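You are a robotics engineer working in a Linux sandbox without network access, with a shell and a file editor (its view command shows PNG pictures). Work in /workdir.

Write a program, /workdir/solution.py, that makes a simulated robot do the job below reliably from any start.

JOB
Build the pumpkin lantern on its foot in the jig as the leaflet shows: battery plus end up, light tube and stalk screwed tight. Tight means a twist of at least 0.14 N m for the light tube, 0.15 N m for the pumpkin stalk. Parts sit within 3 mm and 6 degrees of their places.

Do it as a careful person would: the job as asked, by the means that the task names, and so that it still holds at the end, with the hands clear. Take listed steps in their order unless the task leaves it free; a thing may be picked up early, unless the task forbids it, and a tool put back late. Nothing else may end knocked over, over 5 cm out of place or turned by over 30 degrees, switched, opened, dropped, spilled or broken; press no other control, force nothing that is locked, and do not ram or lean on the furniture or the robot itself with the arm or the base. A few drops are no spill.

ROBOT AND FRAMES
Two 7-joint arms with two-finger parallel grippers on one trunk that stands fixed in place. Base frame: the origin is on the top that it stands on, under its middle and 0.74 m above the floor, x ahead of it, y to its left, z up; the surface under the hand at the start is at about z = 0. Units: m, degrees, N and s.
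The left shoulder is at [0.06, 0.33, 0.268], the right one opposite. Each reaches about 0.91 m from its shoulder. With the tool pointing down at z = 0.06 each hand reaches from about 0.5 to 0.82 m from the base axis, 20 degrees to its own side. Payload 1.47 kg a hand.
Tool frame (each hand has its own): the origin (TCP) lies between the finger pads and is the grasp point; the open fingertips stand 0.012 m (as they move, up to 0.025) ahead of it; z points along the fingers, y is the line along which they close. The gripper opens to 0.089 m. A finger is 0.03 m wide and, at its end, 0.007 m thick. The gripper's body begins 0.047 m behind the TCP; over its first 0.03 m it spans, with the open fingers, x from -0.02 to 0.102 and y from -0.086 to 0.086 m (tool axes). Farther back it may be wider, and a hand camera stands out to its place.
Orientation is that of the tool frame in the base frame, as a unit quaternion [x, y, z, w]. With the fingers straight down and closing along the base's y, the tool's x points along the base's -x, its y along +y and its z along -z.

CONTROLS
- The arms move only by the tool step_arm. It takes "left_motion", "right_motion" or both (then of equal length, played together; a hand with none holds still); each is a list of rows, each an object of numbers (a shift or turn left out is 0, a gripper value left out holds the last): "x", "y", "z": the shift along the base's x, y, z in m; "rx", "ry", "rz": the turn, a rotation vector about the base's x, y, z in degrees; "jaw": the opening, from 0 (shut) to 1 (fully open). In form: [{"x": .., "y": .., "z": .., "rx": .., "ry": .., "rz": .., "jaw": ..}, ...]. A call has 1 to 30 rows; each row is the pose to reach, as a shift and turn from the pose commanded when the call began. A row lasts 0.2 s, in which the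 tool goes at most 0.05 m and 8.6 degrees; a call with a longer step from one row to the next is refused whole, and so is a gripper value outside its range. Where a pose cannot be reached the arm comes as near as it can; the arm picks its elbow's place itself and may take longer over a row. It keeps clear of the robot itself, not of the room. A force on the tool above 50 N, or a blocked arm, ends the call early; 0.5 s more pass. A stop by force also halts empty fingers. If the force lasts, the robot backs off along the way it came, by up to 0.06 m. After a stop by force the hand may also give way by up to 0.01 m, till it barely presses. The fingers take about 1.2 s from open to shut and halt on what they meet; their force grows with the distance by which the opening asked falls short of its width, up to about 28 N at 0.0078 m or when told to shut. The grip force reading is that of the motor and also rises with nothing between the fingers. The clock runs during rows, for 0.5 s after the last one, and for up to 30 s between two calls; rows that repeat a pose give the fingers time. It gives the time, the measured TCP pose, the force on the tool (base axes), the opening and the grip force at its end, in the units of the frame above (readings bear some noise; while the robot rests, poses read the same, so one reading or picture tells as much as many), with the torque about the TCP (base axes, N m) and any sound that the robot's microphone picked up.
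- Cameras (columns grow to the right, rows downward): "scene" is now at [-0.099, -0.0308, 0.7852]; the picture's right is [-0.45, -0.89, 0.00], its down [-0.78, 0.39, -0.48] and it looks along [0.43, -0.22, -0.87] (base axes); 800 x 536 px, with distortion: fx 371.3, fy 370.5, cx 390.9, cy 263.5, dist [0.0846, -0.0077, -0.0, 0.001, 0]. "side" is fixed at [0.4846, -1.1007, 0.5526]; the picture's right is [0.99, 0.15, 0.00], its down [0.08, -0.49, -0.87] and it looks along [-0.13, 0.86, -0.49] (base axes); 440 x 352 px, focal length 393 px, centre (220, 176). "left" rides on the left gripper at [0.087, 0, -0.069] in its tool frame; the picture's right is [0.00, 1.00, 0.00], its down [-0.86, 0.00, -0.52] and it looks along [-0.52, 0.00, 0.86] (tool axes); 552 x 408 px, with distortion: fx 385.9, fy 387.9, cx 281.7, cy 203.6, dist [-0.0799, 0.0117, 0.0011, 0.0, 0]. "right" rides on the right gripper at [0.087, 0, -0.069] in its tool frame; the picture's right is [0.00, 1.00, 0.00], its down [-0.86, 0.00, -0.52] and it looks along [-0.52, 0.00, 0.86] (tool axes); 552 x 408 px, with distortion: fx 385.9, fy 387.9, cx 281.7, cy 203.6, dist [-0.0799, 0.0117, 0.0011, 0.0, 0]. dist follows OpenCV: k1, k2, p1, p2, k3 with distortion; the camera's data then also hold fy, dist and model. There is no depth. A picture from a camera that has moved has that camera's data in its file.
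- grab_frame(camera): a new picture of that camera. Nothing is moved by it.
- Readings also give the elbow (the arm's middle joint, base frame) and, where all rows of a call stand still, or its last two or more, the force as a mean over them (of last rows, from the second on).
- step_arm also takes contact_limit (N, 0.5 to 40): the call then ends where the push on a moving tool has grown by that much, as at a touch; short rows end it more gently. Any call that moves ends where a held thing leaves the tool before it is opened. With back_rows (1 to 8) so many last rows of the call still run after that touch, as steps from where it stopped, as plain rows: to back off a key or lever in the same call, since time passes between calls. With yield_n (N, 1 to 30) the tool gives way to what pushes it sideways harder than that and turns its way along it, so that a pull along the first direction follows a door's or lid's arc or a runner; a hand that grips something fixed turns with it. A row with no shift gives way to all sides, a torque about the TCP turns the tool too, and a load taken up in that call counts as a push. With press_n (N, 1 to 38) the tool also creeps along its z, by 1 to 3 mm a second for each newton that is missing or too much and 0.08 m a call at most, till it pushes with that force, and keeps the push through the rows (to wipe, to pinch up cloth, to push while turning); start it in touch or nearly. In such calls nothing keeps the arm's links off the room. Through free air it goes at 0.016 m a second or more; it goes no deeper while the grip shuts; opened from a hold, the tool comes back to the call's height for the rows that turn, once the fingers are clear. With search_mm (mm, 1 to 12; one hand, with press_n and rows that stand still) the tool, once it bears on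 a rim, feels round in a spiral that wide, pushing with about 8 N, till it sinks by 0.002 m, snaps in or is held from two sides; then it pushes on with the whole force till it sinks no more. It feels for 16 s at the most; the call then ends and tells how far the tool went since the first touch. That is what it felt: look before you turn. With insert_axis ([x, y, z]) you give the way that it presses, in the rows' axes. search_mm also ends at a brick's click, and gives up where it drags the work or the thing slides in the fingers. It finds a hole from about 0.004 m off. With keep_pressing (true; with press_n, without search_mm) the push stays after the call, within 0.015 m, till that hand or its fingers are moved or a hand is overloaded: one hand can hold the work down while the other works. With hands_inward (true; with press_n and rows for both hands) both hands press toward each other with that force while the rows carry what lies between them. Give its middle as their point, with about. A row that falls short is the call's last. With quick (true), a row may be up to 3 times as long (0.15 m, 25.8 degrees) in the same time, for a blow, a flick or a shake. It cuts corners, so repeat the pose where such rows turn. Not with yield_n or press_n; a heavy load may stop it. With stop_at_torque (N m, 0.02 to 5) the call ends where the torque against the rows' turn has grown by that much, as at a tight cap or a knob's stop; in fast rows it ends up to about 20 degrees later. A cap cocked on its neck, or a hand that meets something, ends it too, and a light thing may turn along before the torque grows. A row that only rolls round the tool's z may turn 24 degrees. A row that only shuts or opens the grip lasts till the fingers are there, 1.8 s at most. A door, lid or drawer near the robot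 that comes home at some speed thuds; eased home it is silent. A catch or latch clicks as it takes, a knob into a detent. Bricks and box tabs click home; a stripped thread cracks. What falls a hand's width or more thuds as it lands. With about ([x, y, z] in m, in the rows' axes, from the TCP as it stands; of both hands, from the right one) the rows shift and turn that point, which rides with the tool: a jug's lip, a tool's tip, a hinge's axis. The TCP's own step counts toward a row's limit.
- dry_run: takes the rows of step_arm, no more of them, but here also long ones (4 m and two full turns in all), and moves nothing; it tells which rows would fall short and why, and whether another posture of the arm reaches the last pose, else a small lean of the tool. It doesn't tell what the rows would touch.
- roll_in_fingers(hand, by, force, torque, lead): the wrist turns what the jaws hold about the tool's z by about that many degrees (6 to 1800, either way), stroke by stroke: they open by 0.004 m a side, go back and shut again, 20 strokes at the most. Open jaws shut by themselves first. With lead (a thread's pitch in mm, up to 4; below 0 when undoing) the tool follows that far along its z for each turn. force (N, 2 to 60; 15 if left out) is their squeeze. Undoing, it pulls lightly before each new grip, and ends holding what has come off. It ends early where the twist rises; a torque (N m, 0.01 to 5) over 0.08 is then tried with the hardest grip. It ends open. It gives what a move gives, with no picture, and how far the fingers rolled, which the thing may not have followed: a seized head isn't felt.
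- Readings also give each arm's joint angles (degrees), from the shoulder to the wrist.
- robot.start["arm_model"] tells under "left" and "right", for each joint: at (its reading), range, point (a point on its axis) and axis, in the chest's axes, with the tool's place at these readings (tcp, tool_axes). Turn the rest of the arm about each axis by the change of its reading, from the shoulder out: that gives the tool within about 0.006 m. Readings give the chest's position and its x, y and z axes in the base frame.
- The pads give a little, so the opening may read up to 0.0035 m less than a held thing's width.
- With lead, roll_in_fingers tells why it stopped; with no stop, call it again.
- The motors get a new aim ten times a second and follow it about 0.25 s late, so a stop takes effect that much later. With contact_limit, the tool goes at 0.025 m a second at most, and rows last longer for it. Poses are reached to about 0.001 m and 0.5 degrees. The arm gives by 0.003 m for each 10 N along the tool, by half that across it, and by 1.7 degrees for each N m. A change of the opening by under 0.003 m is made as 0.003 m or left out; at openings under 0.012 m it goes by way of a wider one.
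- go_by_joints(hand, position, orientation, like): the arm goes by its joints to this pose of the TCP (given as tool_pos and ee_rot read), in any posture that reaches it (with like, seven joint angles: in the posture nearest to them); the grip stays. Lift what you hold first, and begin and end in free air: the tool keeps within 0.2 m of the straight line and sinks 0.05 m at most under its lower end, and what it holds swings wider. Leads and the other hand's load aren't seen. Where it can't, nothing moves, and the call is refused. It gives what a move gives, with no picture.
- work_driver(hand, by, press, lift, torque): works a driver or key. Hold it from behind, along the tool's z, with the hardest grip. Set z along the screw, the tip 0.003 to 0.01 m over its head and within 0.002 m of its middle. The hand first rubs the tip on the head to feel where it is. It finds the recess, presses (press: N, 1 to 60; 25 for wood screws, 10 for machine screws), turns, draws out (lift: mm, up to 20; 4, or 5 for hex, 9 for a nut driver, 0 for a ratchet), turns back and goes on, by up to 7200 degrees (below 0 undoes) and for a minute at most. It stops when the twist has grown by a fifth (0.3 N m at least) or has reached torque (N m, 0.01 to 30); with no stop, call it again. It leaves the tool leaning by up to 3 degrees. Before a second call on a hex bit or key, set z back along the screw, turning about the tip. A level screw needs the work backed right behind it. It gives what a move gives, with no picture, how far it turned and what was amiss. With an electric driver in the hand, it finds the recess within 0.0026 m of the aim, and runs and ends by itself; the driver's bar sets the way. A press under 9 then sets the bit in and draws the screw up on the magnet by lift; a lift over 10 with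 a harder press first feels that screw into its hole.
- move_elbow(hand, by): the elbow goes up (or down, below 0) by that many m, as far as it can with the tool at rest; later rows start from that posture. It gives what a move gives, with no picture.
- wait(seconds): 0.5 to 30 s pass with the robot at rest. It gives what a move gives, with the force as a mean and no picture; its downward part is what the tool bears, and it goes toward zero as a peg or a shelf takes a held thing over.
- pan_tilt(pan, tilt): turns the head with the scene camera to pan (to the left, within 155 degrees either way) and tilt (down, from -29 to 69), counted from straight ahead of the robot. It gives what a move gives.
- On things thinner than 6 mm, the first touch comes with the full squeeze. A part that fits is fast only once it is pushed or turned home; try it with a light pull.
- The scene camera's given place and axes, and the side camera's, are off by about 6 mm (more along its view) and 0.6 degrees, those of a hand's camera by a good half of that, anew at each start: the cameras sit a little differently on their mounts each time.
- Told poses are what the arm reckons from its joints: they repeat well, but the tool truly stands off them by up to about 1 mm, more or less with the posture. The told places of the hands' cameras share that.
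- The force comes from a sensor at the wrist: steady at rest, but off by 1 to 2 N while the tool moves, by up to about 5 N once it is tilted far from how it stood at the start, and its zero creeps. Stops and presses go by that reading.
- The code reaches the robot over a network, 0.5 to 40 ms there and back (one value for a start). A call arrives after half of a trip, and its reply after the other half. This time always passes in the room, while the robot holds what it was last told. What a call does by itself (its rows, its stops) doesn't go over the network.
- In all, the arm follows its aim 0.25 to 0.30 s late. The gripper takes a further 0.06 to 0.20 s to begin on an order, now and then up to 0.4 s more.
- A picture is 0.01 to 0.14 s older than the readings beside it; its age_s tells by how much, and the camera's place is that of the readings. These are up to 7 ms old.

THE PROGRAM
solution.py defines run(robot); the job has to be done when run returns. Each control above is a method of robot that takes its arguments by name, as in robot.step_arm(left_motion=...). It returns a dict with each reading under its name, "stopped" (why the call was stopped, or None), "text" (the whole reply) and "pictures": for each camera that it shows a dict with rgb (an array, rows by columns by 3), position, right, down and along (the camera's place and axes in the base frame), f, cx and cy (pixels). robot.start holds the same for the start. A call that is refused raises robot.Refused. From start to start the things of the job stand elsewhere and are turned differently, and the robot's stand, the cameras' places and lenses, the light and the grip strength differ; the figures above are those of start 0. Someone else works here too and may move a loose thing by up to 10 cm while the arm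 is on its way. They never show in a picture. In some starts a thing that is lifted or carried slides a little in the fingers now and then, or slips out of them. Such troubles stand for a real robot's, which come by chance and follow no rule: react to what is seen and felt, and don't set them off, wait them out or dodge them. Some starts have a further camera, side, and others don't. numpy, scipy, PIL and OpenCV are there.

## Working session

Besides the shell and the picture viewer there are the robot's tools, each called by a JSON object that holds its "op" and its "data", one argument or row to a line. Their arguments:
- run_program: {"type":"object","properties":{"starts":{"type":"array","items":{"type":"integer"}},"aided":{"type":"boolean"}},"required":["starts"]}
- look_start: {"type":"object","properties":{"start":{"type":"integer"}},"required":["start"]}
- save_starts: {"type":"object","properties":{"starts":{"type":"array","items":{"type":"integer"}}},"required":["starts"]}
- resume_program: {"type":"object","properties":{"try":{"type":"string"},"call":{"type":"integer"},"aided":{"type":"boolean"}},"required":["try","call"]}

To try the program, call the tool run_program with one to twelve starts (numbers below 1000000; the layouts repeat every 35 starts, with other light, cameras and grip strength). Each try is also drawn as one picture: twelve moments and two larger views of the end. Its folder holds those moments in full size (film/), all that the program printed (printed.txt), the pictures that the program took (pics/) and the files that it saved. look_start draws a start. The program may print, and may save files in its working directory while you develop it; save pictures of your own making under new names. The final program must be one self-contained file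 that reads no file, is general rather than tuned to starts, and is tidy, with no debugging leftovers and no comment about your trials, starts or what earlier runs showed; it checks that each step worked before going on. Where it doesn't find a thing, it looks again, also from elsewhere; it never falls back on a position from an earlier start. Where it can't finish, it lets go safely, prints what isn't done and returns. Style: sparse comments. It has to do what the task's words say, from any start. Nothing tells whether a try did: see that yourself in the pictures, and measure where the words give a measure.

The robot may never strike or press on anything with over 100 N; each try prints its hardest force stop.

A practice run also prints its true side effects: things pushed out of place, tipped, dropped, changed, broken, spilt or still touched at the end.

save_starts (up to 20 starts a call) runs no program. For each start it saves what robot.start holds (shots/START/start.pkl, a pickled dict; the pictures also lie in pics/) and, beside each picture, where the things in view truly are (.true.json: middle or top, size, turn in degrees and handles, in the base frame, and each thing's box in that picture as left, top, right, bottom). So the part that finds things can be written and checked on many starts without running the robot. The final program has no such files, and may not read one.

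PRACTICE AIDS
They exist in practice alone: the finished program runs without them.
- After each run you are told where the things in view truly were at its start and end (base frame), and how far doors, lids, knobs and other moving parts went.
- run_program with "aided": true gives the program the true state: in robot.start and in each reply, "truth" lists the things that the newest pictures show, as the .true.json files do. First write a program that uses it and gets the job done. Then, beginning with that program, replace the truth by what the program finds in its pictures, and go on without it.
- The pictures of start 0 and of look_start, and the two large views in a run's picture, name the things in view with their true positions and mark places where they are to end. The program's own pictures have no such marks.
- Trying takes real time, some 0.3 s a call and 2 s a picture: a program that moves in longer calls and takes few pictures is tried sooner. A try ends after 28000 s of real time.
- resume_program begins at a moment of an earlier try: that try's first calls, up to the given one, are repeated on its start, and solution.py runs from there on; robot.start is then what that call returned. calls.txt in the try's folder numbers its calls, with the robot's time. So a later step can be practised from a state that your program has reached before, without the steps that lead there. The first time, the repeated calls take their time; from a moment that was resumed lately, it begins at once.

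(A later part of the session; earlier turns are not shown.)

View /workdir/runs/002_start1/pics/000_scene.png

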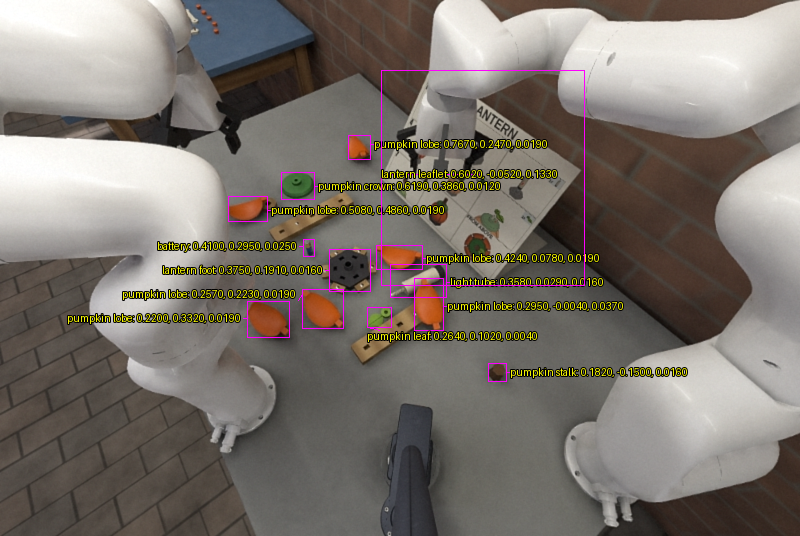

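```bash
cd /workdir; cat > tab.py <<'E'
import json,glob,pickle,sys
for s in range(35):
    th={}
    for f in glob.glob(f'shots/{s}/pics/*.true.json'):
        for t in json.load(open(f))['things']:
            th[(t['name'],tuple(t['centre']))]=t
    d=pickle.load(open(f'shots/{s}/start.pkl','rb'))
    print('==',s,list(d['pictures']),d['left_tool_pos'],d['right_tool_pos'],d['head pan, tilt'], d['pictures']['scene']['position'])
    for k in sorted(th):
        t=th[k]; print('   %-16s'%t['name'],t['centre'],t['size'],t['yaw'],t['tilt'],t['foot_top_z'],{a:b for a,b in t.items() if a not in ('name','centre','size','yaw','tilt','foot_top_z','box')} or '')
E
python3 tab.py | head -200
```

```text
== 0 ['scene', 'right', 'left', 'side'] [0.388, -0.053, 0.3245] [0.379, -0.4975, 0.3488] [-26.8, 61.0] [-0.099  -0.0308  0.7852]
   battery          [0.228, 0.014, 0.025] [0.014, 0.014, 0.05] -60.0 0 [0.0, 0.051] 
   lantern foot     [0.375, -0.191, 0.016] [0.092, 0.106, 0.032] -45.0 0 [0.0, 0.032] 
   lantern leaflet  [0.628, 0.026, 0.133] [0.42, 0.193, 0.265] -49.0 0 [0.0, 0.265] 
   light tube       [0.578, -0.358, 0.016] [0.033, 0.032, 0.133] -61.0 90 [0.0, 0.032] 
   pumpkin crown    [0.166, 0.066, 0.012] [0.088, 0.087, 0.024] 125.0 0 [0.0, 0.025] 
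   pumpkin leaf     [0.605, -0.524, 0.004] [0.063, 0.032, 0.008] -19.0 0 [0.0, 0.008] 
   pumpkin lobe     [0.181, -0.192, 0.019] [0.039, 0.06, 0.112] -117.0 79 [-0.01, 0.049] 
   pumpkin lobe     [0.262, -0.363, 0.019] [0.039, 0.06, 0.112] 27.0 79 [-0.01, 0.049] 
   pumpkin lobe     [0.389, -0.054, 0.019] [0.039, 0.06, 0.112] 11.0 79 [-0.01, 0.049] 
   pumpkin lobe     [0.422, -0.305, 0.019] [0.039, 0.06, 0.112] 82.0 79 [-0.01, 0.049] 
   pumpkin lobe     [0.486, -0.251, 0.019] [0.039, 0.06, 0.112] 116.0 83 [-0.007, 0.046] 
   pumpkin lobe     [0.548, -0.093, 0.019] [0.039, 0.06, 0.112] 54.0 101 [-0.01, 0.049] 
   pumpkin stalk    [0.782, -0.235, 0.016] [0.027, 0.027, 0.032] -160.0 0 [0.0, 0.032] 
== 1 ['scene', 'right', 'left', 'side'] [0.4597, 0.454, 0.2723] [0.4955, 0.0123, 0.2398] [9.5, 57.2] [-0.088   0.0121  0.79  ]
   battery          [0.41, 0.295, 0.025] [0.014, 0.014, 0.05] 83.0 0 [0.0, 0.051] 
   lantern foot     [0.375, 0.191, 0.016] [0.092, 0.106, 0.032] -135.0 0 [0.0, 0.032] 
   lantern leaflet  [0.602, -0.052, 0.133] [0.42, 0.193, 0.265] -134.0 0 [0.0, 0.265] 
   light tube       [0.358, 0.029, 0.016] [0.033, 0.032, 0.133] -142.0 90 [-0.007, 0.039] 
   pumpkin crown    [0.619, 0.386, 0.012] [0.088, 0.087, 0.024] -176.0 0 [0.0, 0.025] 
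   pumpkin leaf     [0.264, 0.102, 0.004] [0.063, 0.032, 0.008] 137.0 0 [0.0, 0.008] 
   pumpkin lobe     [0.22, 0.332, 0.019] [0.039, 0.06, 0.112] 64.0 79 [-0.01, 0.049] 
   pumpkin lobe     [0.257, 0.223, 0.019] [0.039, 0.06, 0.112] 59.0 79 [-0.01, 0.049] 
   pumpkin lobe     [0.295, -0.004, 0.037] [0.039, 0.06, 0.112] 22.0 79 [0.008, 0.067] 
   pumpkin lobe     [0.424, 0.078, 0.019] [0.039, 0.06, 0.112] -101.0 79 [-0.01, 0.049] 
   pumpkin lobe     [0.508, 0.486, 0.019] [0.039, 0.06, 0.112] 125.0 86 [-0.004, 0.043] 
   pumpkin lobe     [0.767, 0.247, 0.019] [0.039, 0.06, 0.112] -150.0 79 [-0.01, 0.049] 
   pumpkin stalk    [0.182, -0.15, 0.016] [0.027, 0.027, 0.032] -5.0 0 [0.0, 0.032] 
== 2 ['scene', 'right', 'left', 'side'] [0.3863, -0.0671, 0.3117] [0.3627, -0.5307, 0.3469] [-9.1, 65.0] [-0.0976 -0.0099  0.7807]
   battery          [0.083, -0.005, 0.025] [0.014, 0.014, 0.05] -147.0 0 [0.0, 0.051] 
   lantern foot     [0.33, -0.1, 0.016] [0.092, 0.106, 0.032] -90.0 0 [0.0, 0.032] 
   lantern leaflet  [0.609, -0.138, 0.133] [0.42, 0.193, 0.265] -92.0 0 [0.0, 0.265] 
   light tube       [0.178, -0.391, 0.016] [0.033, 0.032, 0.133] 0.0 90 [0.0, 0.032] 
   pumpkin crown    [0.298, 0.274, 0.012] [0.088, 0.087, 0.024] -93.0 0 [0.0, 0.025] 
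   pumpkin leaf     [0.386, -0.368, 0.004] [0.063, 0.032, 0.008] -136.0 0 [0.0, 0.008] 
   pumpkin lobe     [0.173, -0.104, 0.019] [0.039, 0.06, 0.112] 30.0 79 [-0.01, 0.049] 
   pumpkin lobe     [0.189, 0.031, 0.019] [0.039, 0.06, 0.112] 28.0 79 [-0.01, 0.049] 
   pumpkin lobe     [0.24, -0.206, 0.019] [0.039, 0.06, 0.112] -175.0 79 [-0.01, 0.049] 
   pumpkin lobe     [0.285, -0.406, 0.019] [0.039, 0.06, 0.112] -105.0 79 [-0.01, 0.049] 
   pumpkin lobe     [0.327, -0.199, 0.019] [0.039, 0.06, 0.112] -63.0 86 [-0.004, 0.043] 
   pumpkin lobe     [0.404, 0.162, 0.019] [0.039, 0.06, 0.112] 20.0 101 [-0.01, 0.049] 
   pumpkin stalk    [0.416, -0.224, 0.016] [0.027, 0.027, 0.032] 43.0 0 [0.0, 0.032] 
== 3 ['scene', 'right', 'left', 'side'] [0.3902, -0.0317, 0.2837] [0.4425, -0.4761, 0.31] [-33.9, 56.8] [-0.0991 -0.041   0.7905]
   battery          [0.406, -0.057, 0.025] [0.014, 0.014, 0.05] 105.0 0 [0.0, 0.051] 
   lantern foot     [0.375, -0.191, 0.016] [0.092, 0.106, 0.032] -45.0 0 [0.0, 0.032] 
   lantern leaflet  [0.592, 0.043, 0.133] [0.42, 0.193, 0.265] -46.0 0 [0.0, 0.265] 
   light tube       [0.34, -0.366, 0.016] [0.033, 0.032, 0.133] -141.0 90 [0.0, 0.032] 
   pumpkin crown    [0.137, -0.229, 0.012] [0.088, 0.087, 0.024] 132.0 0 [0.0, 0.025] 
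   pumpkin leaf     [0.56, -0.441, 0.004] [0.063, 0.032, 0.008] -42.0 0 [0.0, 0.008] 
   pumpkin lobe     [0.337, -0.071, 0.019] [0.039, 0.06, 0.112] -175.0 79 [-0.01, 0.049] 
   pumpkin lobe     [0.429, -0.284, 0.019] [0.039, 0.06, 0.112] -84.0 79 [-0.01, 0.049] 
   pumpkin lobe     [0.483, -0.116, 0.019] [0.039, 0.06, 0.112] -47.0 79 [-0.01, 0.049] 
   pumpkin lobe     [0.488, -0.461, 0.019] [0.039, 0.06, 0.112] -46.0 79 [-0.01, 0.049] 
   pumpkin lobe     [0.503, -0.213, 0.019] [0.039, 0.06, 0.112] -41.0 79 [-0.01, 0.049] 
   pumpkin lobe     [0.785, -0.39, 0.019] [0.039, 0.06, 0.112] 146.0 79 [-0.01, 0.049] 
   pumpkin stalk    [0.618, -0.311, 0.016] [0.027, 0.027, 0.032] -88.0 0 [0.0, 0.032] 
== 4 ['scene', 'right', 'left', 'side'] [0.4623, -0.0217, 0.3238] [0.3901, -0.3889, 0.2794] [-13.7, 64.0] [-0.0974 -0.0153  0.7817]
   battery          [0.359, 0.215, 0.025] [0.014, 0.014, 0.05] 6.0 0 [0.0, 0.051] 
   lantern foot     [0.33, -0.2, 0.016] [0.092, 0.106, 0.032] -90.0 0 [0.0, 0.032] 
   lantern leaflet  [0.653, -0.193, 0.133] [0.42, 0.193, 0.265] -87.0 0 [0.0, 0.265] 
   light tube       [0.398, -0.574, 0.016] [0.033, 0.032, 0.133] -49.0 90 [0.0, 0.032] 
   pumpkin crown    [0.492, 0.124, 0.012] [0.088, 0.087, 0.024] 125.0 0 [0.0, 0.025] 
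   pumpkin leaf     [0.394, -0.459, 0.004] [0.063, 0.032, 0.008] 25.0 0 [0.0, 0.008] 
   pumpkin lobe     [0.141, 0.166, 0.019] [0.039, 0.06, 0.112] 11.0 79 [-0.01, 0.049] 
   pumpkin lobe     [0.192, 0.048, 0.019] [0.039, 0.06, 0.112] -19.0 79 [-0.01, 0.049] 
   pumpkin lobe     [0.198, -0.261, 0.019] [0.039, 0.06, 0.112] 68.0 79 [-0.01, 0.049] 
   pumpkin lobe     [0.289, -0.082, 0.019] [0.039, 0.06, 0.112] -19.0 79 [-0.01, 0.049] 
   pumpkin lobe     [0.384, -0.094, 0.019] [0.039, 0.06, 0.112] -80.0 79 [-0.01, 0.049] 
   pumpkin lobe     [0.472, -0.256, 0.019] [0.039, 0.06, 0.112] -75.0 79 [-0.01, 0.049] 
   pumpkin stalk    [0.22, -0.485, 0.016] [0.027, 0.027, 0.032] 54.0 0 [0.0, 0.032] 
== 5 ['scene', 'right', 'left', 'side'] [0.4574, -0.0687, 0.2606] [0.4206, -0.432, 0.3131] [-5.3, 64.8] [-0.0969 -0.0058  0.7808]
   battery          [0.375, -0.058, 0.025] [0.014, 0.014, 0.05] -169.0 0 [0.0, 0.051] 
   lantern foot     [0.375, -0.191, 0.016] [0.092, 0.106, 0.032] -45.0 0 [0.0, 0.032] 
   lantern leaflet  [0.634, 0.002, 0.133] [0.42, 0.193, 0.265] -42.0 0 [0.0, 0.265] 
   light tube       [0.205, -0.303, 0.016] [0.033, 0.032, 0.133] 68.0 90 [0.0, 0.032] 
   pumpkin crown    [0.055, -0.116, 0.012] [0.088, 0.087, 0.024] -169.0 0 [0.0, 0.025] 
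   pumpkin leaf     [0.559, -0.152, 0.004] [0.063, 0.032, 0.008] -140.0 0 [0.0, 0.008] 
   pumpkin lobe     [0.204, 0.12, 0.019] [0.039, 0.06, 0.112] -123.0 79 [-0.01, 0.049] 
   pumpkin lobe     [0.215, -0.213, 0.019] [0.039, 0.06, 0.112] 136.0 79 [-0.01, 0.049] 
   pumpkin lobe     [0.27, 0.059, 0.019] [0.039, 0.06, 0.112] -35.0 79 [-0.01, 0.049] 
   pumpkin lobe     [0.322, -0.409, 0.019] [0.039, 0.06, 0.112] 135.0 79 [-0.01, 0.049] 
   pumpkin lobe     [0.443, -0.288, 0.019] [0.039, 0.06, 0.112] -91.0 79 [-0.01, 0.049] 
   pumpkin lobe     [0.727, -0.429, 0.019] [0.039, 0.06, 0.112] 40.0 79 [-0.01, 0.049] 
   pumpkin stalk    [0.458, -0.074, 0.016] [0.027, 0.027, 0.032] 86.0 0 [0.0, 0.032] 
== 6 ['scene', 'right', 'left', 'side'] [0.4629, -0.0158, 0.2891] [0.4201, -0.4764, 0.2708] [-13.4, 61.5] [-0.0941 -0.0158  0.7848]
   battery          [0.349, -0.062, 0.025] [0.014, 0.014, 0.05] -6.0 0 [0.0, 0.051] 
   lantern foot     [0.375, -0.191, 0.016] [0.092, 0.106, 0.032] -45.0 0 [0.0, 0.032] 
   lantern leaflet  [0.555, 0.095, 0.133] [0.42, 0.193, 0.265] -49.0 0 [0.0, 0.265] 
   light tube       [0.397, -0.344, 0.016] [0.033, 0.032, 0.133] -50.0 90 [0.0, 0.032] 
   pumpkin crown    [0.205, 0.165, 0.012] [0.088, 0.087, 0.024] 137.0 0 [0.0, 0.025] 
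   pumpkin leaf     [0.543, -0.424, 0.004] [0.063, 0.032, 0.008] -20.0 0 [0.0, 0.008] 
   pumpkin lobe     [0.075, -0.078, 0.019] [0.039, 0.06, 0.112] 60.0 79 [-0.01, 0.049] 
   pumpkin lobe     [0.16, -0.183, 0.019] [0.039, 0.06, 0.112] 107.0 79 [-0.01, 0.049] 
   pumpkin lobe     [0.233, -0.273, 0.019] [0.039, 0.06, 0.112] -138.0 79 [-0.01, 0.049] 
   pumpkin lobe     [0.316, 0.01, 0.037] [0.039, 0.06, 0.112] 138.0 101 [0.008, 0.067] 
   pumpkin lobe     [0.559, -0.189, 0.019] [0.039, 0.06, 0.112] -141.0 79 [-0.01, 0.049] 
   pumpkin lobe     [0.599, -0.526, 0.019] [0.039, 0.06, 0.112] -140.0 79 [-0.01, 0.049] 
   pumpkin stalk    [0.707, -0.406, 0.016] [0.027, 0.027, 0.032] -151.0 0 [0.0, 0.032] 
== 7 ['scene', 'right', 'left', 'side'] [0.4087, 0.3967, 0.2933] [0.4616, -0.0288, 0.2747] [20.8, 64.6] [-0.1005  0.0226  0.7812]
   battery          [0.437, 0.063, 0.025] [0.014, 0.014, 0.05] -143.0 0 [0.0, 0.051] 
   lantern foot     [0.304, 0.12, 0.016] [0.092, 0.106, 0.032] -135.0 0 [0.0, 0.032] 
   lantern leaflet  [0.6, -0.043, 0.133] [0.42, 0.193, 0.265] -132.0 0 [0.0, 0.265] 
   light tube       [0.261, 0.001, 0.016] [0.033, 0.032, 0.133] -163.0 90 [0.0, 0.032] 
   pumpkin crown    [0.69, 0.325, 0.012] [0.088, 0.087, 0.024] -64.0 0 [0.0, 0.025] 
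   pumpkin leaf     [0.039, -0.147, 0.004] [0.063, 0.032, 0.008] 68.0 0 [0.0, 0.008] 
   pumpkin lobe     [0.044, 0.121, 0.019] [0.039, 0.06, 0.112] -75.0 101 [-0.01, 0.049] 
   pumpkin lobe     [0.168, 0.191, 0.019] [0.039, 0.06, 0.112] -20.0 79 [-0.01, 0.049] 
   pumpkin lobe     [0.229, 0.237, 0.019] [0.039, 0.06, 0.112] 25.0 79 [-0.01, 0.049] 
   pumpkin lobe     [0.326, -0.028, 0.019] [0.039, 0.06, 0.112] -53.0 79 [-0.01, 0.049] 
   pumpkin lobe     [0.367, 0.196, 0.019] [0.039, 0.06, 0.112] 34.0 86 [-0.004, 0.043] 
   pumpkin lobe     [0.509, 0.436, 0.019] [0.039, 0.06, 0.112] -167.0 79 [-0.01, 0.049] 
   pumpkin stalk    [0.103, -0.051, 0.016] [0.027, 0.027, 0.032] 25.0 0 [0.0, 0.032] 
== 8 ['scene', 'right', 'left', 'side'] [0.4049, 0.3167, 0.2829] [0.4625, -0.0087, 0.3288] [20.9, 63.1] [-0.0986  0.0234  0.7829]
   battery          [0.286, 0.245, 0.025] [0.014, 0.014, 0.05] -129.0 0 [0.0, 0.051] 
   lantern foot     [0.375, 0.191, 0.016] [0.092, 0.106, 0.032] -135.0 0 [0.0, 0.032] 
   lantern leaflet  [0.672, 0.033, 0.133] [0.42, 0.193, 0.265] -133.0 0 [0.0, 0.265] 
   light tube       [0.202, 0.256, 0.016] [0.033, 0.032, 0.133] 52.0 90 [0.0, 0.032] 
   pumpkin crown    [0.737, 0.472, 0.012] [0.088, 0.087, 0.024] 80.0 0 [0.0, 0.025] 
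   pumpkin leaf     [0.31, -0.19, 0.004] [0.063, 0.032, 0.008] 157.0 0 [0.0, 0.008] 
   pumpkin lobe     [0.094, 0.118, 0.019] [0.039, 0.06, 0.112] 20.0 79 [-0.01, 0.049] 
   pumpkin lobe     [0.109, -0.136, 0.019] [0.039, 0.06, 0.112] 45.0 79 [-0.01, 0.049] 
   pumpkin lobe     [0.242, 0.074, 0.037] [0.039, 0.06, 0.112] 23.0 90 [0.018, 0.057] 
   pumpkin lobe     [0.407, 0.461, 0.019] [0.039, 0.06, 0.112] 78.0 79 [-0.01, 0.049] 
   pumpkin lobe     [0.487, 0.132, 0.019] [0.039, 0.06, 0.112] -127.0 79 [-0.01, 0.049] 
   pumpkin lobe     [0.661, 0.306, 0.019] [0.039, 0.06, 0.112] 63.0 79 [-0.01, 0.049] 
   pumpkin stalk    [0.196, 0.171, 0.016] [0.027, 0.027, 0.032] -69.0 0 [0.0, 0.032] 
== 9 ['scene', 'right', 'left', 'side'] [0.4626, -0.0009, 0.3244] [0.4211, -0.4818, 0.2891] [-11.1, 62.9] [-0.0953 -0.0128  0.7831]
   battery          [0.527, -0.077, 0.025] [0.014, 0.014, 0.05] 141.0 0 [0.0, 0.051] 
   lantern foot     [0.33, -0.2, 0.016] [0.092, 0.106, 0.032] -90.0 0 [0.0, 0.032] 
   lantern leaflet  [0.664, -0.168, 0.133] [0.42, 0.193, 0.265] -90.0 0 [0.0, 0.265] 
   light tube       [0.188, -0.118, 0.016] [0.033, 0.032, 0.133] -97.0 90 [0.0, 0.032] 
   pumpkin crown    [0.431, -0.088, 0.012] [0.088, 0.087, 0.024] 103.0 0 [0.0, 0.025] 
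   pumpkin leaf     [0.196, -0.227, 0.004] [0.063, 0.032, 0.008] -179.0 0 [0.0, 0.008] 
   pumpkin lobe     [0.121, -0.034, 0.019] [0.039, 0.06, 0.112] 16.0 79 [-0.01, 0.049] 
   pumpkin lobe     [0.158, 0.184, 0.019] [0.039, 0.06, 0.112] -152.0 79 [-0.01, 0.049] 
   pumpkin lobe     [0.297, -0.305, 0.019] [0.039, 0.06, 0.112] -85.0 79 [-0.01, 0.049] 
   pumpkin lobe     [0.483, -0.343, 0.019] [0.039, 0.06, 0.112] 39.0 89 [-0.001, 0.04] 
   pumpkin lobe     [0.501, -0.481, 0.019] [0.039, 0.06, 0.112] -160.0 79 [-0.01, 0.049] 
   pumpkin lobe     [0.54, -0.214, 0.02] [0.039, 0.06, 0.112] 8.0 91 [-0.002, 0.041] 
   pumpkin stalk    [0.401, -0.322, 0.016] [0.027, 0.027, 0.032] 27.0 0 [0.0, 0.032] 
== 10 ['scene', 'right', 'left', 'side'] [0.3571, 0.2946, 0.3398] [0.5124, -0.002, 0.2594] [26.2, 62.7] [-0.1006  0.0292  0.7834]
   battery          [0.525, 0.162, 0.025] [0.014, 0.014, 0.05] 149.0 0 [0.0, 0.051] 
   lantern foot     [0.375, 0.191, 0.016] [0.092, 0.106, 0.032] -135.0 0 [0.0, 0.032] 
   lantern leaflet  [0.571, -0.06, 0.133] [0.42, 0.193, 0.265] -134.0 0 [0.0, 0.265] 
   light tube       [0.093, 0.07, 0.016] [0.033, 0.032, 0.133] 54.0 90 [0.0, 0.032] 
   pumpkin crown    [0.715, 0.303, 0.012] [0.088, 0.087, 0.024] -1.0 0 [0.0, 0.025] 
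   pumpkin leaf     [0.125, -0.098, 0.004] [0.063, 0.032, 0.008] 98.0 0 [0.0, 0.008] 
   pumpkin lobe     [0.223, 0.274, 0.019] [0.039, 0.06, 0.112] -76.0 79 [-0.01, 0.049] 
   pumpkin lobe     [0.267, 0.13, 0.025] [0.039, 0.06, 0.112] 104.0 101 [-0.02, 0.07] 
   pumpkin lobe     [0.277, 0.412, 0.019] [0.039, 0.06, 0.112] 8.0 79 [-0.01, 0.049] 
   pumpkin lobe     [0.291, 0.096, 0.019] [0.039, 0.06, 0.112] 179.0 101 [-0.01, 0.049] 
   pumpkin lobe     [0.394, 0.288, 0.019] [0.039, 0.06, 0.112] 91.0 79 [-0.01, 0.049] 
   pumpkin lobe     [0.587, 0.181, 0.019] [0.039, 0.06, 0.112] -19.0 79 [-0.01, 0.049] 
   pumpkin stalk    [0.27, -0.07, 0.016] [0.027, 0.027, 0.032] -129.0 0 [0.0, 0.032] 
== 11 ['scene', 'right', 'left', 'side'] [0.5268, 0.096, 0.2549] [0.38, -0.3352, 0.3039] [-3.6, 64.5] [-0.0963 -0.0041  0.7812]
   battery          [0.156, 0.172, 0.025] [0.014, 0.014, 0.05] -55.0 0 [0.0, 0.051] 
   lantern foot     [0.28, -0.05, 0.016] [0.092, 0.106, 0.032] -90.0 0 [0.0, 0.032] 
   lantern leaflet  [0.604, 0.014, 0.133] [0.42, 0.193, 0.265] -87.0 0 [0.0, 0.265] 
   light tube       [0.388, -0.073, 0.016] [0.033, 0.032, 0.133] -75.0 90 [0.0, 0.032] 
   pumpkin crown    [0.417, 0.271, 0.012] [0.088, 0.087, 0.024] 93.0 0 [0.0, 0.025] 
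   pumpkin leaf     [0.513, -0.29, 0.004] [0.063, 0.032, 0.008] -137.0 0 [0.0, 0.008] 
   pumpkin lobe     [0.15, -0.134, 0.019] [0.039, 0.06, 0.112] -4.0 79 [-0.01, 0.049] 
   pumpkin lobe     [0.161, -0.019, 0.019] [0.039, 0.06, 0.112] -158.0 79 [-0.01, 0.049] 
   pumpkin lobe     [0.201, 0.074, 0.019] [0.039, 0.06, 0.112] 147.0 79 [-0.01, 0.049] 
   pumpkin lobe     [0.227, 0.31, 0.019] [0.039, 0.06, 0.112] -37.0 101 [-0.01, 0.049] 
   pumpkin lobe     [0.249, 0.381, 0.019] [0.039, 0.06, 0.112] 154.0 101 [-0.01, 0.049] 
   pumpkin lobe     [0.33, -0.443, 0.019] [0.039, 0.06, 0.112] 132.0 79 [-0.01, 0.049] 
   pumpkin stalk    [0.054, -0.22, 0.016] [0.027, 0.027, 0.032] -134.0 0 [0.0, 0.032] 
== 12 ['scene', 'right', 'left', 'side'] [0.4739, 0.3858, 0.2504] [0.4903, -0.1065, 0.2497] [13.1, 60.9] [-0.0933  0.0155  0.7854]
   battery          [0.4, 0.102, 0.025] [0.014, 0.014, 0.05] -170.0 0 [0.0, 0.051] 
   lantern foot     [0.375, 0.191, 0.016] [0.092, 0.106, 0.032] -135.0 0 [0.0, 0.032] 
   lantern leaflet  [0.649, 0.024, 0.133] [0.42, 0.193, 0.265] -138.0 0 [0.0, 0.265] 
   light tube       [0.202, 0.047, 0.067] [0.033, 0.032, 0.133] -56.0 0 [0.0, 0.133] 
   pumpkin crown    [0.62, 0.462, 0.012] [0.088, 0.087, 0.024] 138.0 0 [0.0, 0.025] 
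   pumpkin leaf     [0.282, -0.123, 0.004] [0.063, 0.032, 0.008] 92.0 0 [0.0, 0.008] 
   pumpkin lobe     [0.119, 0.106, 0.019] [0.039, 0.06, 0.112] 161.0 79 [-0.01, 0.049] 
   pumpkin lobe     [0.232, 0.341, 0.019] [0.039, 0.06, 0.112] -72.0 79 [-0.01, 0.049] 
   pumpkin lobe     [0.27, 0.11, 0.019] [0.039, 0.06, 0.112] 141.0 79 [-0.01, 0.049] 
   pumpkin lobe     [0.39, -0.041, 0.019] [0.039, 0.06, 0.112] 123.0 101 [-0.01, 0.049] 
   pumpkin lobe     [0.483, 0.217, 0.019] [0.039, 0.06, 0.112] 134.0 79 [-0.01, 0.049] 
   pumpkin lobe     [0.625, 0.223, 0.019] [0.039, 0.06, 0.112] 179.0 79 [-0.01, 0.049] 
   pumpkin stalk    [0.09, -0.037, 0.016] [0.027, 0.027, 0.032] -116.0 0 [0.0, 0.032] 
== 13 ['scene', 'right', 'left', 'side'] [0.3888, 0.0471, 0.3379] [0.4476, -0.4809, 0.2887] [-6.6, 61.1] [-0.0922 -0.0079  0.7852]
   battery          [0.286, 0.168, 0.025] [0.014, 0.014, 0.05] 159.0 0 [0.0, 0.051] 
   lantern foot     [0.33, -0.1, 0.016] [0.092, 0.106, 0.032] -90.0 0 [0.0, 0.032] 
   lantern leaflet  [0.631, -0.03, 0.133] [0.42, 0.193, 0.265] -93.0 0 [0.0, 0.265] 
   light tube       [0.573, -0.462, 0.016] [0.033, 0.032, 0.133] -21.0 90 [0.0, 0.032] 
   pumpkin crown    [0.478, 0.306, 0.012] [0.088, 0.087, 0.024] -16.0 0 [0.0, 0.025] 
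   pumpkin leaf     [0.379, -0.43, 0.004] [0.063, 0.032, 0.008] 178.0 0 [0.0, 0.008] 
   pumpkin lobe     [0.136, -0.127, 0.019] [0.039, 0.06, 0.112] -130.0 79 [-0.01, 0.049] 
   pumpkin lobe     [0.222, -0.355, 0.019] [0.039, 0.06, 0.112] -55.0 101 [-0.01, 0.049] 
   pumpkin lobe     [0.265, 0.336, 0.019] [0.039, 0.06, 0.112] -125.0 79 [-0.01, 0.049] 
   pumpkin lobe     [0.305, -0.348, 0.019] [0.039, 0.06, 0.112] 141.0 79 [-0.01, 0.049] 
   pumpkin lobe     [0.368, -0.21, 0.019] [0.039, 0.06, 0.112] 52.0 79 [-0.01, 0.049] 
   pumpkin lobe     [0.436, 0.193, 0.019] [0.039, 0.06, 0.112] -134.0 79 [-0.01, 0.049] 
   pumpkin stalk    [0.463, -0.127, 0.016] [0.027, 0.027, 0.032] 99.0 0 [0.0, 0.032] 
== 14 ['scene', 'right', 'left', 'side'] [0.541, -0.0037, 0.2555] [0.3943, -0.5385, 0.3491] [-14.7, 62.8] [-0.0961 -0.0168  0.7831]
   battery          [0.038, -0.162, 0.025] [0.014, 0.014, 0.05] -162.0 0 [0.0, 0.051] 
   lantern foot     [0.375, -0.191, 0.016] [0.092, 0.106, 0.032] -45.0 0 [0.0, 0.032] 
   lantern leaflet  [0.609, 0.03, 0.133] [0.42, 0.193, 0.265] -48.0 0 [0.0, 0.265] Traceback (most recent call last):
  File "/workdir/tab.py", line 10, in <module>
    t=th[k]; print('   %-16s'%t['name'],t['centre'],t['size'],t['yaw'],t['tilt'],t['foot_top_z'],{a:b for a,b in t.items() if a not in ('name','centre','size','yaw','tilt','foot_top_z','box')} or '')
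             ~~~~~^^^^^^^^^^^^^^^^^^^^^^^^^^^^^^^^^^^^^^^^^^^^^^^^^^^^^^^^^^^^^^^^^^^^^^^^^^^^^^^^^^^^^^^^^^^^^^^^^^^^^^^^^^^^^^^^^^^^^^^^^^^^^^^^^^^^^^^^^^^^^^^^^^^^^^^^^^^^^^^^^^^^^^^^^^^^^^^^^^^^^
BrokenPipeError: [Errno 32] Broken pipe
```

```bash
cd /workdir; cat > tab2.py <<'E'
import json,glob,pickle,sys
for s in range(35):
    th={}
    for f in glob.glob(f'shots/{s}/pics/*.true.json'):
        for t in json.load(open(f))['things']:
            th[(t['name'],tuple(t['centre']))]=t
    d=pickle.load(open(f'shots/{s}/start.pkl','rb'))
    o=f"{s} n={len(th)} {'S' if 'side' in d['pictures'] else '-'} "
    for k in sorted(th):
        t=th[k]; n=t['name']
        if n=='lantern foot': o+=f"foot{t['centre'][:2]}{t['yaw']:.0f} "
        if n=='battery' and t['tilt']!=0: o+=f"bat tilt{t['tilt']} z{t['centre'][2]} "
        if n=='light tube' and (t['tilt']!=90 or t['centre'][2]!=0.016): o+=f"tube tilt{t['tilt']} z{t['centre'][2]} "
        if n in('pumpkin crown','pumpkin leaf','pumpkin stalk') and (t['tilt']!=0 or t['foot_top_z'][0]>0.002): o+=f"{n[8:]} tilt{t['tilt']} z{t['centre'][2]} "
        if n=='pumpkin lobe' and (t['tilt'] not in (79,101) or t['centre'][2]!=0.019): o+=f"L({t['tilt']},{t['centre'][2]}) "
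    print(o)
E
python3 tab2.py
```

```text
0 n=13 S foot[0.375, -0.191]-45 L(83,0.019) 
1 n=13 S foot[0.375, 0.191]-135 L(79,0.037) L(86,0.019) 
2 n=13 S foot[0.33, -0.1]-90 L(86,0.019) 
3 n=13 S foot[0.375, -0.191]-45 
4 n=13 S foot[0.33, -0.2]-90 
5 n=13 S foot[0.375, -0.191]-45 
6 n=13 S foot[0.375, -0.191]-45 L(101,0.037) 
7 n=13 S foot[0.304, 0.12]-135 L(86,0.019) 
8 n=13 S foot[0.375, 0.191]-135 L(90,0.037) 
9 n=13 S foot[0.33, -0.2]-90 L(89,0.019) L(91,0.02) 
10 n=13 S foot[0.375, 0.191]-135 L(101,0.025) 
11 n=13 S foot[0.28, -0.05]-90 
12 n=13 S foot[0.375, 0.191]-135 tube tilt0 z0.067 
13 n=13 S foot[0.33, -0.1]-90 
14 n=13 S foot[0.375, -0.191]-45 
15 n=13 S foot[0.33, -0.1]-90 L(81,0.019) 
16 n=13 S foot[0.375, 0.191]-135 
17 n=13 S foot[0.375, -0.191]-45 
18 n=13 S foot[0.33, 0.2]-90 
19 n=13 S foot[0.375, -0.191]-45 L(97,0.019) 
20 n=13 S foot[0.375, 0.191]-135 L(90,0.018) 
21 n=13 S foot[0.375, -0.191]-45 
22 n=13 S foot[0.28, -0.05]-90 
23 n=13 S foot[0.375, 0.191]-135 
24 n=13 S foot[0.375, -0.191]-45 L(101,0.02) 
25 n=13 S foot[0.375, 0.191]-135 L(90,0.018) 
26 n=13 S foot[0.33, 0.2]-90 L(100,0.019) 
27 n=13 S foot[0.375, 0.191]-135 
28 n=13 S foot[0.375, 0.191]-135 
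29 n=13 S foot[0.375, 0.191]-135 
30 n=13 S foot[0.33, -0.1]-90 
31 n=13 S foot[0.33, -0.1]-90 
32 n=13 S foot[0.375, -0.191]-45 
33 n=13 S foot[0.304, 0.191]-135 L(83,0.019) 
34 n=13 S foot[0.304, -0.12]-45 
```

```bash
cd /workdir; python3 -c "
import cv2,numpy as np
ims=[cv2.imread(f'shots/{s}/pics/000_scene.png') for s in (2,4,7,11)]
ims=[cv2.resize(i,(800,536)) for i in ims]
cv2.imwrite('/tmp/a.png',np.vstack([np.hstack(ims[:2]),np.hstack(ims[2:])]))
"
```

```text
(no output)
```

View /tmp/a.png

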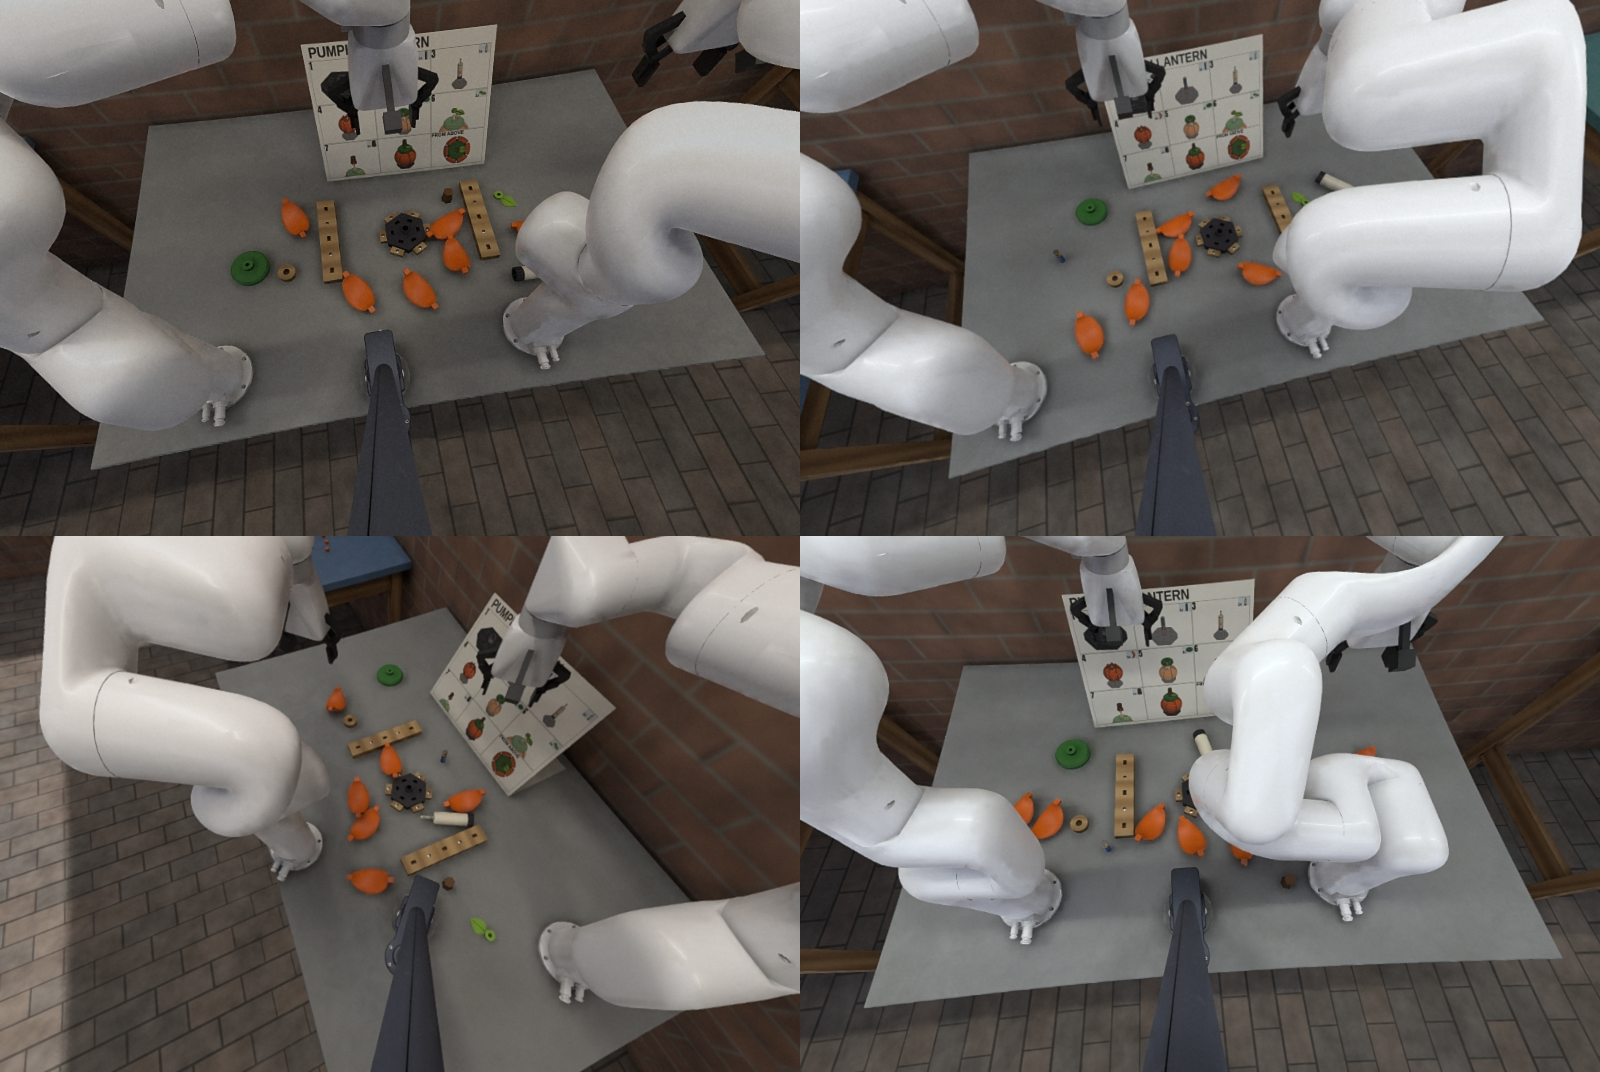

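```bash
mkdir -p /workdir/dev; cd /workdir; cat > solution.py <<'E'
import numpy as np, time, os
from scipy.spatial.transform import Rotation as Rot
CAM=np.array([0.087,0,-0.069]); ALONG=np.array([-0.517,0,0.856])
def pose(r,h): return np.array(r[h+'_tool_pos']),Rot.from_quat(r[h+'_ee_rot']).as_matrix()
def look_pose(target,d,az,el):
    # camera looks along azimuth az, el degrees from vertical
    az=np.radians(az); 
    R0=np.array([[-1,0,0],[0,1,0],[0,0,-1.]])
    R=Rot.from_euler('z',az).as_matrix()@Rot.from_euler('y',-np.radians(el-31.1)).as_matrix()@R0
    c=np.array(target)-d*(R@ALONG)
    return c-R@CAM,R
def run(robot):
    print(os.getcwd(), os.path.exists('/workdir/dev'))
    def go(h,p,R):
        t=time.time()
        try:
            r=robot.go_by_joints(hand=h,position=list(map(float,p)),orientation=list(map(float,Rot.from_matrix(R).as_quat())))
            print(r['text'].replace('\n','; ')[:900],time.time()-t)
        except robot.Refused as e: print('refused',e)
    for tgt,d in (((0.6,-0.138,0.133),0.36),((0.65,-0.02,0.2),0.19),((0.65,-0.138,0.2),0.19),((0.65,-0.26,0.2),0.19),((0.6,-0.26,0.133),0.19),((0.6,-0.138,0.133),0.19),((0.6,-0.02,0.133),0.19),((0.54,-0.02,0.05),0.19),((0.54,-0.138,0.05),0.19),((0.54,-0.26,0.05),0.19)):
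        go('left',*look_pose(tgt,d,-2,50))
        t=time.time()
        r=robot.grab_frame(camera='left'); print(list(r.keys()),time.time()-t)
    for el in (5,45):
        go('left',*look_pose((0.33,-0.1,0.02),0.19,0,el))
        r=robot.grab_frame(camera='left')
E
```

```text
(no output)
```

{"op": "run_program", "data": {
  "starts": [2],
  "aided": true
}}

```text
start 2: the program ran to its end; ended at 13 s after 24 calls; force stops 0; side effects: none; picture: runs/004_start2/film.png
truly, at the start (base frame, m): battery middle [0.083, -0.005, 0.025], turned -147.0 degrees; pumpkin lobe middle [0.189, 0.031, 0.019], turned 28.0 degrees; pumpkin lobe middle [0.404, 0.162, 0.019], turned 20.0 degrees; pumpkin lobe middle [0.173, -0.104, 0.019], turned 30.0 degrees; pumpkin lobe middle [0.285, -0.406, 0.019], turned -105.0 degrees; pumpkin lobe middle [0.327, -0.199, 0.019], turned -63.0 degrees; pumpkin lobe middle [0.24, -0.206, 0.019], turned -175.0 degrees; pumpkin crown middle [0.298, 0.274, 0.012], turned -93.0 degrees; pumpkin leaf middle [0.386, -0.368, 0.004], turned -136.0 degrees; light tube middle [0.178, -0.391, 0.016], turned 0.0 degrees; pumpkin stalk middle [0.416, -0.224, 0.016], turned 43.0 degrees; lantern foot middle [0.33, -0.1, 0.016], turned -90.0 degrees; lantern leaflet middle [0.609, -0.138, 0.133], turned -92.0 degrees
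truly, at the end (base frame, m): battery middle [0.083, -0.005, 0.025], turned -147.0 degrees; pumpkin lobe middle [0.189, 0.031, 0.019], turned 28.0 degrees; pumpkin lobe middle [0.404, 0.162, 0.019], turned 20.0 degrees; pumpkin lobe middle [0.173, -0.104, 0.019], turned 30.0 degrees; pumpkin lobe middle [0.285, -0.406, 0.019], turned -105.0 degrees; pumpkin lobe middle [0.327, -0.199, 0.019], turned -63.0 degrees; pumpkin lobe middle [0.24, -0.206, 0.019], turned -175.0 degrees; pumpkin crown middle [0.298, 0.274, 0.012], turned -93.0 degrees; pumpkin leaf middle [0.386, -0.368, 0.004], turned -136.0 degrees; light tube middle [0.178, -0.391, 0.016], turned 0.0 degrees; pumpkin stalk middle [0.416, -0.224, 0.016], turned 43.0 degrees; lantern foot middle [0.33, -0.1, 0.016], turned -90.0 degrees; lantern leaflet middle [0.609, -0.138, 0.133], turned -92.0 degrees
.1, 65.0] 0.7403795719146729
['stopped', 'text', 'taken', 'truth', 'pictures'] 0.49294567108154297
t: 10.2; left_tool_pos: [0.4987, -0.2588, 0.1351]; left_ee_rot: [0.017, 0.986, -0.003, 0.163]; left_ft_force: [-0.2, 0.3, 0.0]; left_moment: [-0.06, -0.01, -0.03]; left_grip_width: 0.0888; left_gripper_force: 0.1; left_joint angles: [54.6, 52.9, 5.6, 57.3, -22.8, 60.9, -114.8]; left_elbow: [0.2099, 0.1109, 0.4029]; right_tool_pos: [0.3627, -0.5308, 0.3468]; right_ee_rot: [0.0, 1.0, 0.0, 0.0]; right_ft_force: [0.1, -0.2, -0.1]; right_moment: [0.04, 0.01, 0.0]; right_grip_width: 0.0888; right_gripper_force: 0.1; right_joint angles: [-56.5, -23.7, 18.1, 119.2, 7.2, 83.5, 139.4]; right_elbow: [0.0342, -0.261, 0.5561]; chest position: [0.0, -0.0001, 0.2678]; chest axes: [[1.0, -0.0001, 0.0], [0.0001, 1.0, 0.0], [0.0, 0.0, 1.0]]; head pan, tilt: [-9.1, 65.0] 0.8405117988586426
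['stopped', 'text', 'taken', 'truth', 'pictures'] 0.7525827884674072
t: 11.7; left_tool_pos: [0.3617, -0.0994, 0.1088]; left_ee_rot: [0.0, 0.975, -0.001, -0.223]; left_ft_force: [0.1, 0.0, -0.3]; left_moment: [0.01, 0.05, 0.0]; left_grip_width: 0.0888; left_gripper_force: 0.1; left_joint angles: [28.1, 33.3, 23.4, 94.4, 7.3, 71.6, -133.4]; left_elbow: [0.2281, 0.2172, 0.4857]; right_tool_pos: [0.363, -0.5303, 0.3468]; right_ee_rot: [0.0, 1.0, 0.0, 0.0]; right_ft_force: [0.1, -0.2, -0.2]; right_moment: [0.02, 0.02, -0.01]; right_grip_width: 0.0888; right_gripper_force: 0.1; right_joint angles: [-56.5, -23.6, 18.1, 119.2, 7.2, 83.5, 139.4]; right_elbow: [0.0342, -0.261, 0.5561]; chest position: [0.0, -0.0001, 0.2678]; chest axes: [[1.0, 0.0001, 0.0], [-0.0001, 1.0, 0.0], [0.0, 0.0, 1.0]]; head pan, tilt: [-9.1, 65.0] 0.7171220779418945
t: 13.2; left_tool_pos: [0.2964, -0.0995, 0.108]; left_ee_rot: [-0.001, 0.992, 0.002, 0.123]; left_ft_force: [-0.2, 0.2, 0.0]; left_moment: [-0.02, -0.01, -0.01]; left_grip_width: 0.0888; left_gripper_force: 0.1; left_joint angles: [58.1, 10.5, 7.1, 127.3, -23.0, 38.7, -97.3]; left_elbow: [0.1101, 0.2379, 0.547]; right_tool_pos: [0.3627, -0.5306, 0.3468]; right_ee_rot: [0.0, 1.0, 0.0, 0.0]; right_ft_force: [0.2, -0.2, -0.1]; right_moment: [0.03, 0.03, 0.0]; right_grip_width: 0.0888; right_gripper_force: 0.1; right_joint angles: [-56.5, -23.6, 18.1, 119.2, 7.2, 83.5, 139.4]; right_elbow: [0.0342, -0.261, 0.5561]; chest position: [0.0, -0.0001, 0.2678]; chest axes: [[1.0, 0.0, 0.0], [0.0, 1.0, 0.0], [0.0, 0.0, 1.0]]; head pan, tilt: [-9.1, 65.0] 0.7168765068054199
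```

```bash
cd /workdir; ls runs/004_start2 runs/004_start2/pics | head -70 | tr '\n' ' '; head -c 600 runs/004_start2/printed.txt; head -5 runs/004_start2/calls.txt; python3 -c "
import cv2,numpy as np,glob
fs=sorted(glob.glob('runs/004_start2/pics/*left.png'))
print(fs)
fs=[f for f in fs if '000' not in f.split('/')[-1]]
ims=[cv2.imread(f) for f in fs]
cv2.imwrite('/tmp/a.png',cv2.resize(ims[0],None,fx=2,fy=2,interpolation=cv2.INTER_CUBIC)[::-1,::-1])
o=[1,2,3,6,5,4,7,8,9]
ims=[ims[i][::-1,::-1] for i in o]
cv2.imwrite('/tmp/b.png',np.vstack([np.hstack(ims[:3]),np.hstack(ims[3:6]),np.hstack(ims[6:])]))
"
```

```text
runs/004_start2: calls.txt film film.png pics printed.txt solution.py  runs/004_start2/pics: 000_left.json 000_left.png 000_right.json 000_right.png 000_scene.json 000_scene.png 000_side.json 000_side.png 002_left.json 002_left.png 004_left.json 004_left.png 006_left.json 006_left.png 008_left.json 008_left.png 010_left.json 010_left.png 013_left.json 013_left.png 015_left.json 015_left.png 017_left.json 017_left.png 019_left.json 019_left.png 022_left.json 022_left.png 024_left.json 024_left.png 026_left.json 026_left.png /workdir/runs/004_start2 True
t: 1.1; left_tool_pos: [0.4294, -0.1313, 0.3268]; left_ee_rot: [0.017, 0.986, 0.0, 0.164]; left_ft_force: [-0.2, 0.2, 0.2]; left_moment: [-0.04, -0.01, -0.01]; left_grip_width: 0.0888; left_gripper_force: 0.1; left_joint angles: [55.1, 13.1, 2.1, 88.5, -17.2, 68.5, -119.9]; left_elbow: [0.126, 0.2321, 0.5419]; right_tool_pos: [0.3627, -0.5308, 0.3469]; right_ee_rot: [0.0, 1.0, 0.0, 0.0]; right_ft_force: [0.0, -0.2, 0.0]; right_moment: [0.04, 0.0, 0.0]; right_grip_width: 0.0888; right_gripper_force: 0.1; right_joint angles: [-56.5, -23.7, 18.1, 119.2, 7.2, 83.5, 131 1.1 s go_by_joints
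2 1.1 s grab_frame
3 2.3 s go_by_joints
4 2.3 s grab_frame
5 3.7 s go_by_joints
['runs/004_start2/pics/000_left.png', 'runs/004_start2/pics/002_left.png', 'runs/004_start2/pics/004_left.png', 'runs/004_start2/pics/006_left.png', 'runs/004_start2/pics/008_left.png', 'runs/004_start2/pics/010_left.png', 'runs/004_start2/pics/013_left.png', 'runs/004_start2/pics/015_left.png', 'runs/004_start2/pics/017_left.png', 'runs/004_start2/pics/019_left.png', 'runs/004_start2/pics/022_left.png', 'runs/004_start2/pics/024_left.png', 'runs/004_start2/pics/026_left.png']
```

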